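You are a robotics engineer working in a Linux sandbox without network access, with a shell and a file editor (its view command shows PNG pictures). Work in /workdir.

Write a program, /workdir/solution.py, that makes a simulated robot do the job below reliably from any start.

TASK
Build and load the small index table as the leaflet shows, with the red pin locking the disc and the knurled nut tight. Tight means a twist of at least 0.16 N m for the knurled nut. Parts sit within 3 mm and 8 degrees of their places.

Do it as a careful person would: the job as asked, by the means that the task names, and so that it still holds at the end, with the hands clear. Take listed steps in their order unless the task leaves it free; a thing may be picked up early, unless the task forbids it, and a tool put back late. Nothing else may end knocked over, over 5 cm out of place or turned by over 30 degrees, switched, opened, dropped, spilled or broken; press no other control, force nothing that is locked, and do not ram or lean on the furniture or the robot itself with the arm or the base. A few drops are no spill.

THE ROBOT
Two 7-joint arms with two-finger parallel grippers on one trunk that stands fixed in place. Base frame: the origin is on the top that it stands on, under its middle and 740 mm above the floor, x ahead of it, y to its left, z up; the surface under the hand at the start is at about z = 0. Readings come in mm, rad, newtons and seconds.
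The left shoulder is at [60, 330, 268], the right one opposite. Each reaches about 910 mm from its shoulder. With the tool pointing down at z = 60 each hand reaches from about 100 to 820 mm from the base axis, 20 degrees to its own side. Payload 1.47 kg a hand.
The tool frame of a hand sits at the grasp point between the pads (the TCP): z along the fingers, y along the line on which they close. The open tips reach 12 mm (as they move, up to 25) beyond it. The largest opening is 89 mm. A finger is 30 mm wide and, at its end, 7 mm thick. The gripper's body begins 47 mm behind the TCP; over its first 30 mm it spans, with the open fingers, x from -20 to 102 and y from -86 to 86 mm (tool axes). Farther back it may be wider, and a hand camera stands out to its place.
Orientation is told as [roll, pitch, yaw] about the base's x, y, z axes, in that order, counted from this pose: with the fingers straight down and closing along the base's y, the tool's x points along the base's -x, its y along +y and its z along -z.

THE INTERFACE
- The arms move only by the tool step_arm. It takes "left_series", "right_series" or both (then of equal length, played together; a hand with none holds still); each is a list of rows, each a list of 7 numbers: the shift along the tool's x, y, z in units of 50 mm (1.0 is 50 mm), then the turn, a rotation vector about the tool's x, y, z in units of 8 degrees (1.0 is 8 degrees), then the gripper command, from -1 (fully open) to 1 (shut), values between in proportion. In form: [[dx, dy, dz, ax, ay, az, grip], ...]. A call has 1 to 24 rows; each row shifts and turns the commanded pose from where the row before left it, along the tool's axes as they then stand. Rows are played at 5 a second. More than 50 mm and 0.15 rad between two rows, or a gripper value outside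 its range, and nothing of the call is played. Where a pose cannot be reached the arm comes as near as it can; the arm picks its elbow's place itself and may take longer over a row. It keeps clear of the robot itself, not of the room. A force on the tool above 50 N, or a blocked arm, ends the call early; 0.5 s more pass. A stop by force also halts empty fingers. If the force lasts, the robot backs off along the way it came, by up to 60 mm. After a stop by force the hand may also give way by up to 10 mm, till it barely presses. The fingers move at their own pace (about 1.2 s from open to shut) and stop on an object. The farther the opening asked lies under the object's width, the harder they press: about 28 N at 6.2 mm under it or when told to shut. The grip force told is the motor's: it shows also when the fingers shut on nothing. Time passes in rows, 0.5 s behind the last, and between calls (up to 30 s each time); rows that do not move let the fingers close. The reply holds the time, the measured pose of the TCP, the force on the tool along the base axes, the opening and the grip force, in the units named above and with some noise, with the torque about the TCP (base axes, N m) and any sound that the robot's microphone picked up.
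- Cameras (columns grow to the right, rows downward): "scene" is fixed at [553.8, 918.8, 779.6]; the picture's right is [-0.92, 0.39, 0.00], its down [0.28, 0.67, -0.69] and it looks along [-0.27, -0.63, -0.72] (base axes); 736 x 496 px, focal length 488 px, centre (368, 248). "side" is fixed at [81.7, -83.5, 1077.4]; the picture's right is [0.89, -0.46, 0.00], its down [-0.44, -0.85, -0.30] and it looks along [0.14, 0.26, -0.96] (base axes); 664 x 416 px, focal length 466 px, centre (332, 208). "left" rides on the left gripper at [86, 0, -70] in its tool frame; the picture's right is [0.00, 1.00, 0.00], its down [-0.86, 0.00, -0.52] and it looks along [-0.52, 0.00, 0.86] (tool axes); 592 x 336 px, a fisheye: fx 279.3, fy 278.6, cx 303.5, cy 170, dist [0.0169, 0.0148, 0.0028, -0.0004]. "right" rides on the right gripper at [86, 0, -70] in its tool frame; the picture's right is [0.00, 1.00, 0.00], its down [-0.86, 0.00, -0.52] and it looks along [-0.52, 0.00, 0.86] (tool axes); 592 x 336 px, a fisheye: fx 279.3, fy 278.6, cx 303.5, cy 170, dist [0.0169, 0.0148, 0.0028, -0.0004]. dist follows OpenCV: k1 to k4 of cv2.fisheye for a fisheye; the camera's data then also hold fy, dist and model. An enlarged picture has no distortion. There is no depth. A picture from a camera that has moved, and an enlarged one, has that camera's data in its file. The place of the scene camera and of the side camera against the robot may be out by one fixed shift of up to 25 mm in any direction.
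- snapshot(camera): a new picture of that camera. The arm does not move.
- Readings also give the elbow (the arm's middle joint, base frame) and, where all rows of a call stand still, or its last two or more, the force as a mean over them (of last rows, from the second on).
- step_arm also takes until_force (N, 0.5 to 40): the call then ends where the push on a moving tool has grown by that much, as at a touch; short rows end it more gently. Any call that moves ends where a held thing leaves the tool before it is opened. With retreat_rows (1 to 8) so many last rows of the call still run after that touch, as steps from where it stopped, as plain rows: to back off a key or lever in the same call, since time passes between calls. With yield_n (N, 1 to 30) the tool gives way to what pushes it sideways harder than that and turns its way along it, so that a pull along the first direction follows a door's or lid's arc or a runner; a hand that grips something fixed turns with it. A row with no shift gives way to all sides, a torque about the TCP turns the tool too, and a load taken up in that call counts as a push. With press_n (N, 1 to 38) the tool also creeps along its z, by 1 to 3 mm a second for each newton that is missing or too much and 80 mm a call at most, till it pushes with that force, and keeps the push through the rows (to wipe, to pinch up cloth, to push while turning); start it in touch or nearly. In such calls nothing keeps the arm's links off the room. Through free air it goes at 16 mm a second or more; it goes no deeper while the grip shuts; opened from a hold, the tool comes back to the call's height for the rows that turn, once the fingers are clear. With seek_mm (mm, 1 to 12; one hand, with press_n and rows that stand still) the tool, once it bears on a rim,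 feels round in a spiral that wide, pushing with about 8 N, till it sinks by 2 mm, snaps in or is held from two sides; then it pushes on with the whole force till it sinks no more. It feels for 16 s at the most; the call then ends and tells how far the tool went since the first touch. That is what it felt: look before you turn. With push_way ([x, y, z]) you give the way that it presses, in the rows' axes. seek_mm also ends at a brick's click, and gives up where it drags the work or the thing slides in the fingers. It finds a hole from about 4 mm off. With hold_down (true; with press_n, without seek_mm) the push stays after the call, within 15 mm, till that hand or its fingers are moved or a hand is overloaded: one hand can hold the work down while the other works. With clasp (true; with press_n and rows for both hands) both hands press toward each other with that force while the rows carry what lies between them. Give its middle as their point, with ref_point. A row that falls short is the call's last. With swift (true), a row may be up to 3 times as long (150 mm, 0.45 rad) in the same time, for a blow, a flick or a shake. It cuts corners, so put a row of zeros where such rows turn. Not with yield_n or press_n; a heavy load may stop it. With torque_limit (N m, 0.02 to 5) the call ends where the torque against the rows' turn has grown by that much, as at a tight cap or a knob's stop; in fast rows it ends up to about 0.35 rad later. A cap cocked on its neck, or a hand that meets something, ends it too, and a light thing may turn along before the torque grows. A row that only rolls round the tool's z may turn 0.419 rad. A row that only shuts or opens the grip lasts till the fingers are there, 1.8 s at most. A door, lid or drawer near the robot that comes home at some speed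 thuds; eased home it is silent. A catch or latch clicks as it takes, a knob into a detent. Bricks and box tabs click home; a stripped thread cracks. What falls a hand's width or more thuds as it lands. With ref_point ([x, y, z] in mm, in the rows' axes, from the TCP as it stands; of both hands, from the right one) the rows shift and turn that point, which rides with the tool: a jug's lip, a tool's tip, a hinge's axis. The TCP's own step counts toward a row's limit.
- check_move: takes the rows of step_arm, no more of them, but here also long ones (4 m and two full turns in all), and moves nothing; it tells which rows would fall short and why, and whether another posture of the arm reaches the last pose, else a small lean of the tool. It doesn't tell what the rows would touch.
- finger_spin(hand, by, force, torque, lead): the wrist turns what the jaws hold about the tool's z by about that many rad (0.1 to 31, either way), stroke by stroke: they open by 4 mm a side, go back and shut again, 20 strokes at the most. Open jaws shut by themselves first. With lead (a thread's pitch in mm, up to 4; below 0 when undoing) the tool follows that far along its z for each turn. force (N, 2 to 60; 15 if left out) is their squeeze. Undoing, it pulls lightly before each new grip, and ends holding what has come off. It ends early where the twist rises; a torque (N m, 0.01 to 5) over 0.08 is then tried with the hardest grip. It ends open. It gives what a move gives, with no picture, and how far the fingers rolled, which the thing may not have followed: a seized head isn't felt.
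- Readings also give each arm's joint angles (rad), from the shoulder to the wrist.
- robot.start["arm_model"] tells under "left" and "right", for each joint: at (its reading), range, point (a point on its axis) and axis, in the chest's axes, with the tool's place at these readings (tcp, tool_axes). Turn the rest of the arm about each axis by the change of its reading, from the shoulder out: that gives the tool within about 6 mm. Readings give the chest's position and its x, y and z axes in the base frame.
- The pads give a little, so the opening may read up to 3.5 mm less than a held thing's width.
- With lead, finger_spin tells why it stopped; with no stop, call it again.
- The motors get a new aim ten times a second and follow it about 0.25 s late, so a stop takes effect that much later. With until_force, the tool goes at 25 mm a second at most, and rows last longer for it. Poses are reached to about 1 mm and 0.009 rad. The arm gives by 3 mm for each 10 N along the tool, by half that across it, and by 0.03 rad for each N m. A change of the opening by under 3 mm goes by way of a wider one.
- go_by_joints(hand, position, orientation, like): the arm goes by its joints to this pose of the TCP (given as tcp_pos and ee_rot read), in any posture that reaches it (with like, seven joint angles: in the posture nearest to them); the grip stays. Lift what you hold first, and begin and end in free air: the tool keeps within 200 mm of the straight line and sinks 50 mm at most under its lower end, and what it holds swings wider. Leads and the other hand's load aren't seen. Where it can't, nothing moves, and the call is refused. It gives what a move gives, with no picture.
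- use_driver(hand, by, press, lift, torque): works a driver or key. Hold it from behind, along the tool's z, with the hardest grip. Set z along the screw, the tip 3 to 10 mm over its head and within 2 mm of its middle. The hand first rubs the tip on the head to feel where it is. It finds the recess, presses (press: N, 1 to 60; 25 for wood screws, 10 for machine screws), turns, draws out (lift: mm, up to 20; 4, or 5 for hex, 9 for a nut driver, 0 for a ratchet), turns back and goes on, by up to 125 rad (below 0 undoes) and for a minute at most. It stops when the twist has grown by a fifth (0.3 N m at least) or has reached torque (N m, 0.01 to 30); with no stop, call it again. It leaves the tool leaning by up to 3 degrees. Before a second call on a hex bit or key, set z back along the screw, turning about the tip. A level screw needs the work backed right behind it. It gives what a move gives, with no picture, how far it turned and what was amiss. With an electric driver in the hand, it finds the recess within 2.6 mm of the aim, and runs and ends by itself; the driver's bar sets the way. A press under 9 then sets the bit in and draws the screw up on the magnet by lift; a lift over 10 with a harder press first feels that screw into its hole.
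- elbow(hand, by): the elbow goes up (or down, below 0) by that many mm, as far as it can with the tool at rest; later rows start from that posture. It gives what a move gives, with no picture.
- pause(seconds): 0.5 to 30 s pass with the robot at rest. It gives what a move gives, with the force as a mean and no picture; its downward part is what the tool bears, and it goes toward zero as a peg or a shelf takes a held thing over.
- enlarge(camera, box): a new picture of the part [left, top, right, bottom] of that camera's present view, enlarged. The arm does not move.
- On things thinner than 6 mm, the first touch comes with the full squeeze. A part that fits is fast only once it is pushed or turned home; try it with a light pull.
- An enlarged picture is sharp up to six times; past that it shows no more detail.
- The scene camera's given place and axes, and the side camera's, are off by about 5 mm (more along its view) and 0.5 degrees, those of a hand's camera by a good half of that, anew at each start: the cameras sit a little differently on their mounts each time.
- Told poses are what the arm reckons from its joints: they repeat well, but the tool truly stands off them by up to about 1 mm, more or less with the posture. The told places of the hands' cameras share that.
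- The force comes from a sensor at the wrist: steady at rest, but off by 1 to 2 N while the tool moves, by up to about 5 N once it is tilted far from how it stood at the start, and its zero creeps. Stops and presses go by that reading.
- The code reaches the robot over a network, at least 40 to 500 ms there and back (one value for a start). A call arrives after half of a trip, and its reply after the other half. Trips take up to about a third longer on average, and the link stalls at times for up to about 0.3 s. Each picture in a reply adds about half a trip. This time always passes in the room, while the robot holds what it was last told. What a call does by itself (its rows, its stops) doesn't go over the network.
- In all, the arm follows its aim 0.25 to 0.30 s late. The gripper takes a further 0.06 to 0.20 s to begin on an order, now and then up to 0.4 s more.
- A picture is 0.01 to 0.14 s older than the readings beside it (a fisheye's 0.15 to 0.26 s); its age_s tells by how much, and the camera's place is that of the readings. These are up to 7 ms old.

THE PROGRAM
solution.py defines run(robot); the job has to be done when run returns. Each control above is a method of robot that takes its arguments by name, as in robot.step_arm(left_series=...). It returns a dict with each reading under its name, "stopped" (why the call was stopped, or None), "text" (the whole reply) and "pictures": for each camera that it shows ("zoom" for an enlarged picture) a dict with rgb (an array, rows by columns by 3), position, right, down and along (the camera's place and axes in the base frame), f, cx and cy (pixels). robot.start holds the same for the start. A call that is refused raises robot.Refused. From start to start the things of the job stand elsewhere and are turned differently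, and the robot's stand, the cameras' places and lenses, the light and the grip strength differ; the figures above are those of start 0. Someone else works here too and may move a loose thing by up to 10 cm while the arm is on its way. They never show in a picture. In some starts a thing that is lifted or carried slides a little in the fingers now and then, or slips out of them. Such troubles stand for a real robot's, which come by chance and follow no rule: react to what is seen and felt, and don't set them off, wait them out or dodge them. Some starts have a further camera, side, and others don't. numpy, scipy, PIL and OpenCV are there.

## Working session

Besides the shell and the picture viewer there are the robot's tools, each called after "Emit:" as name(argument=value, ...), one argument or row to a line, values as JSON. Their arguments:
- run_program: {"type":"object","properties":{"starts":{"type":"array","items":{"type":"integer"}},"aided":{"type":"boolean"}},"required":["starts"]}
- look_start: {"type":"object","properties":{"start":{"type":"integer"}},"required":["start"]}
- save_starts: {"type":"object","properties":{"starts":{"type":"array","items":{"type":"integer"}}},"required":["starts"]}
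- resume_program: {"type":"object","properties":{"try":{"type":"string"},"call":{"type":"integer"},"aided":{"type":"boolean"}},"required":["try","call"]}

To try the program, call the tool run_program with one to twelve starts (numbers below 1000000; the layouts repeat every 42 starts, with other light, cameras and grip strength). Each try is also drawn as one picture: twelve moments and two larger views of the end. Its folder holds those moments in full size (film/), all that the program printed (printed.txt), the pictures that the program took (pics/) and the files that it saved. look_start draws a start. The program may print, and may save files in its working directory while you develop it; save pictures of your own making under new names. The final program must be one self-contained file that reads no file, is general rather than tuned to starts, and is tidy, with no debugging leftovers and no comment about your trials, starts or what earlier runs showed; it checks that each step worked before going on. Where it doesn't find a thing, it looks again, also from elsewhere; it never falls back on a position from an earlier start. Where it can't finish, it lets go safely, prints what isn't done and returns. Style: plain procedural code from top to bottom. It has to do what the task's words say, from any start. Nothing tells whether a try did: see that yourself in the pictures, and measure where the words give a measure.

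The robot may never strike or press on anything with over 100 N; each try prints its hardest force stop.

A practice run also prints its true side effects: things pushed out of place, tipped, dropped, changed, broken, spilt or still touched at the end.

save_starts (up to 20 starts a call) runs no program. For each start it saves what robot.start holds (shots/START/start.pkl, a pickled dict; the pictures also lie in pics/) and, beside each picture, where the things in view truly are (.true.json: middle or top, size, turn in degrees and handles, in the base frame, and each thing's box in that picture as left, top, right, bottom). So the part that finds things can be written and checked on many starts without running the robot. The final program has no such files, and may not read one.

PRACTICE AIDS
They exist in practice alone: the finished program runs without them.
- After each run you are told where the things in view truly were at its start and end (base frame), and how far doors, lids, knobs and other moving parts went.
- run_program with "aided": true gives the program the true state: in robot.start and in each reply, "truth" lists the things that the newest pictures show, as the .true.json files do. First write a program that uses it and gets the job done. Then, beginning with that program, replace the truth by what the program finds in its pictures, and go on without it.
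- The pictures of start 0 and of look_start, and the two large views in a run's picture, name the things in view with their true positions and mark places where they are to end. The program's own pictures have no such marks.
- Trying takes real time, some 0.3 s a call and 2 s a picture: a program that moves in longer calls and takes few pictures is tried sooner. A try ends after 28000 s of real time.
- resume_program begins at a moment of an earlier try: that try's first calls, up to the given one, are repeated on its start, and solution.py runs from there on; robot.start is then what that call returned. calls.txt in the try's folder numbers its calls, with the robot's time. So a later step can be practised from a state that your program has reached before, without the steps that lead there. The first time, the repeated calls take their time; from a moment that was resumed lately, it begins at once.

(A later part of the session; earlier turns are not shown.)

View /workdir/pics/ends037.png

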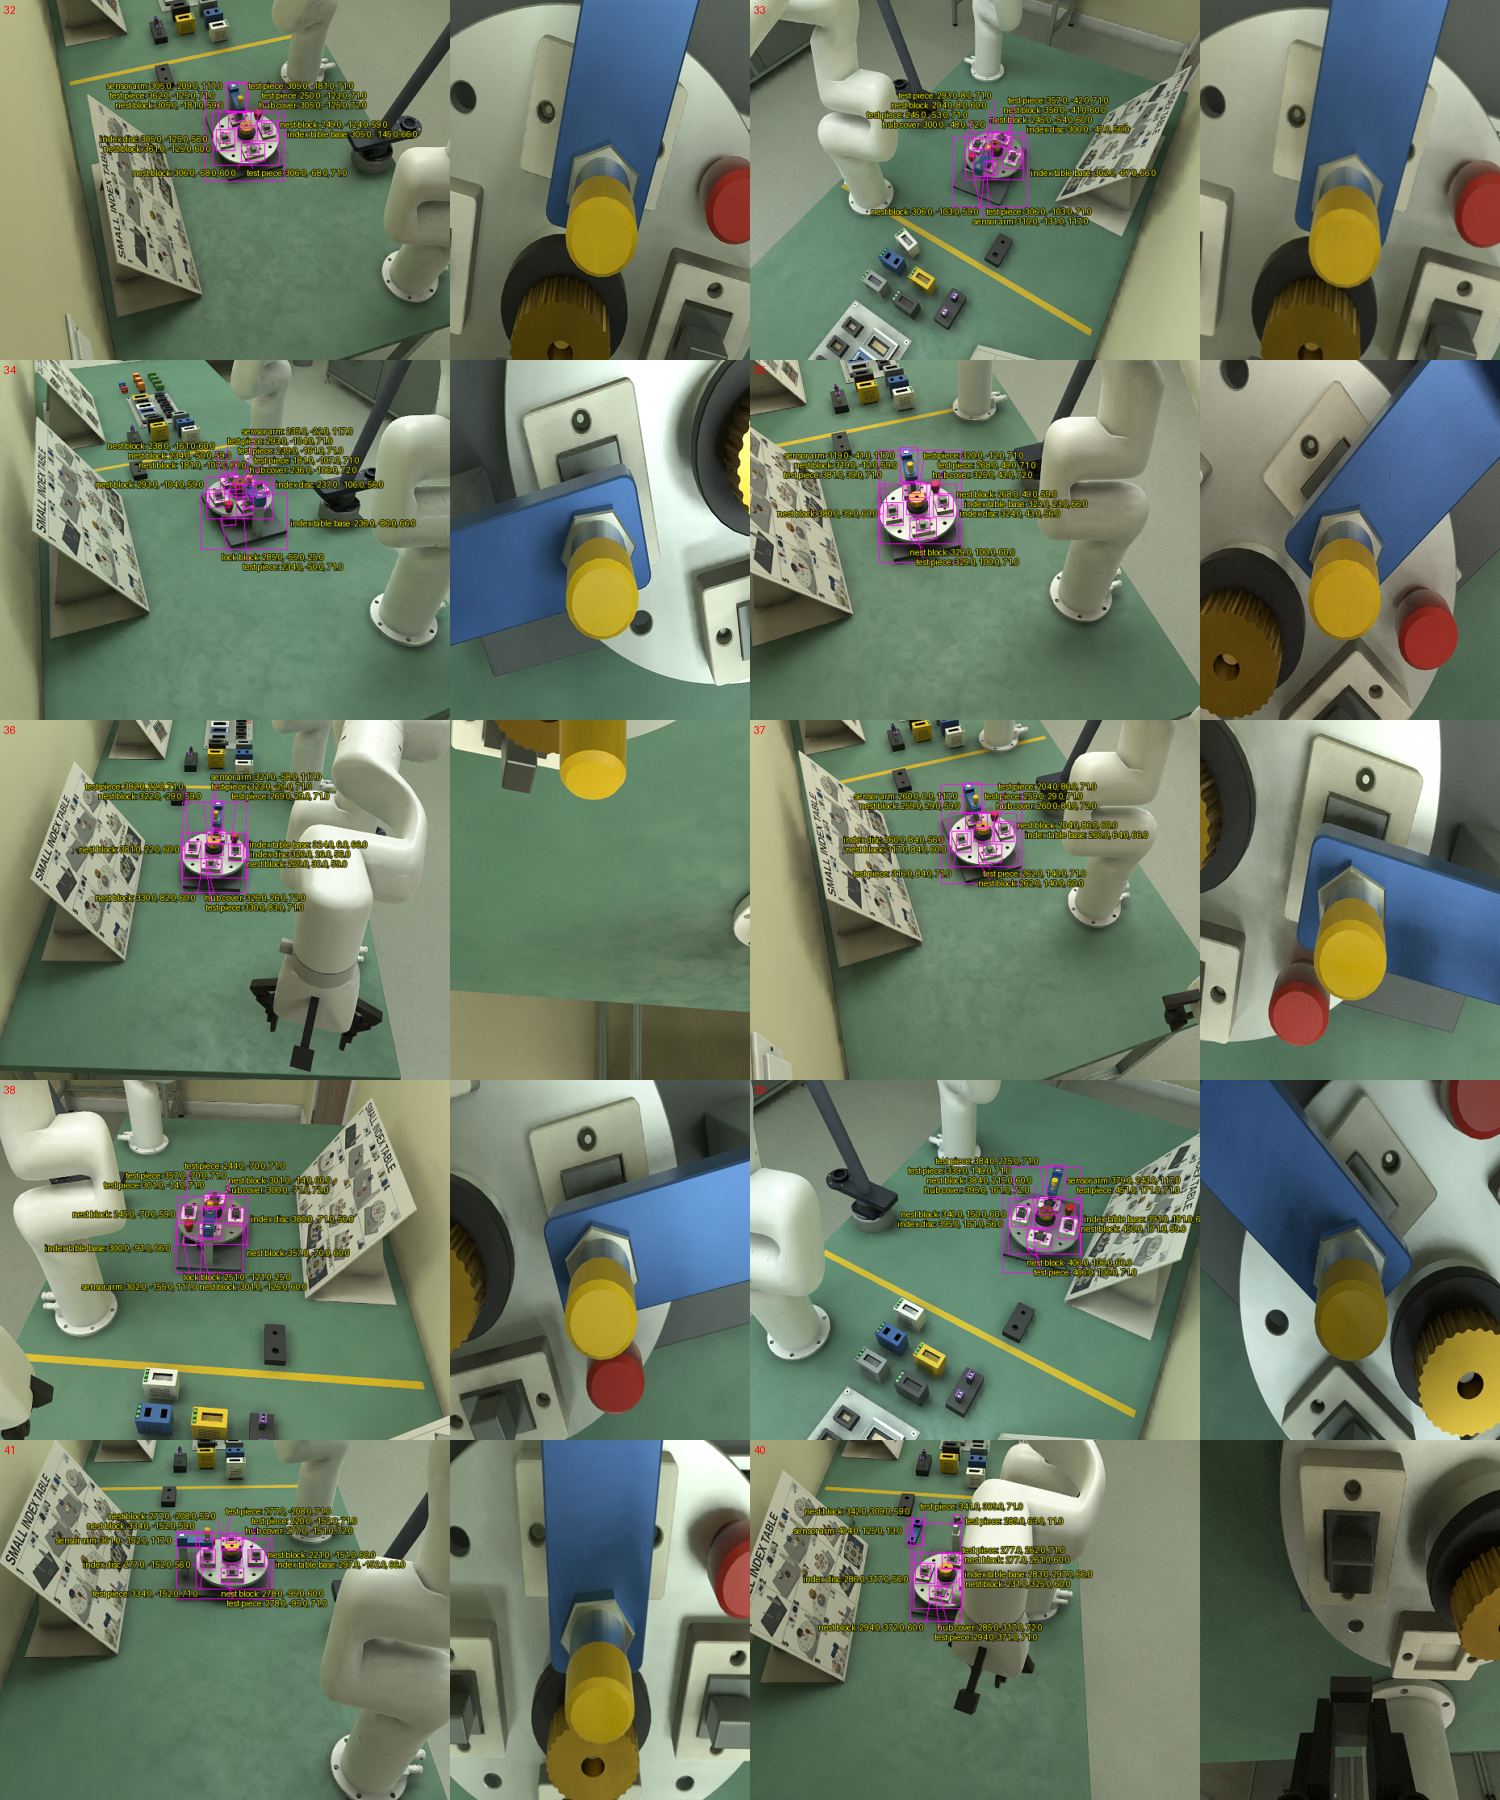

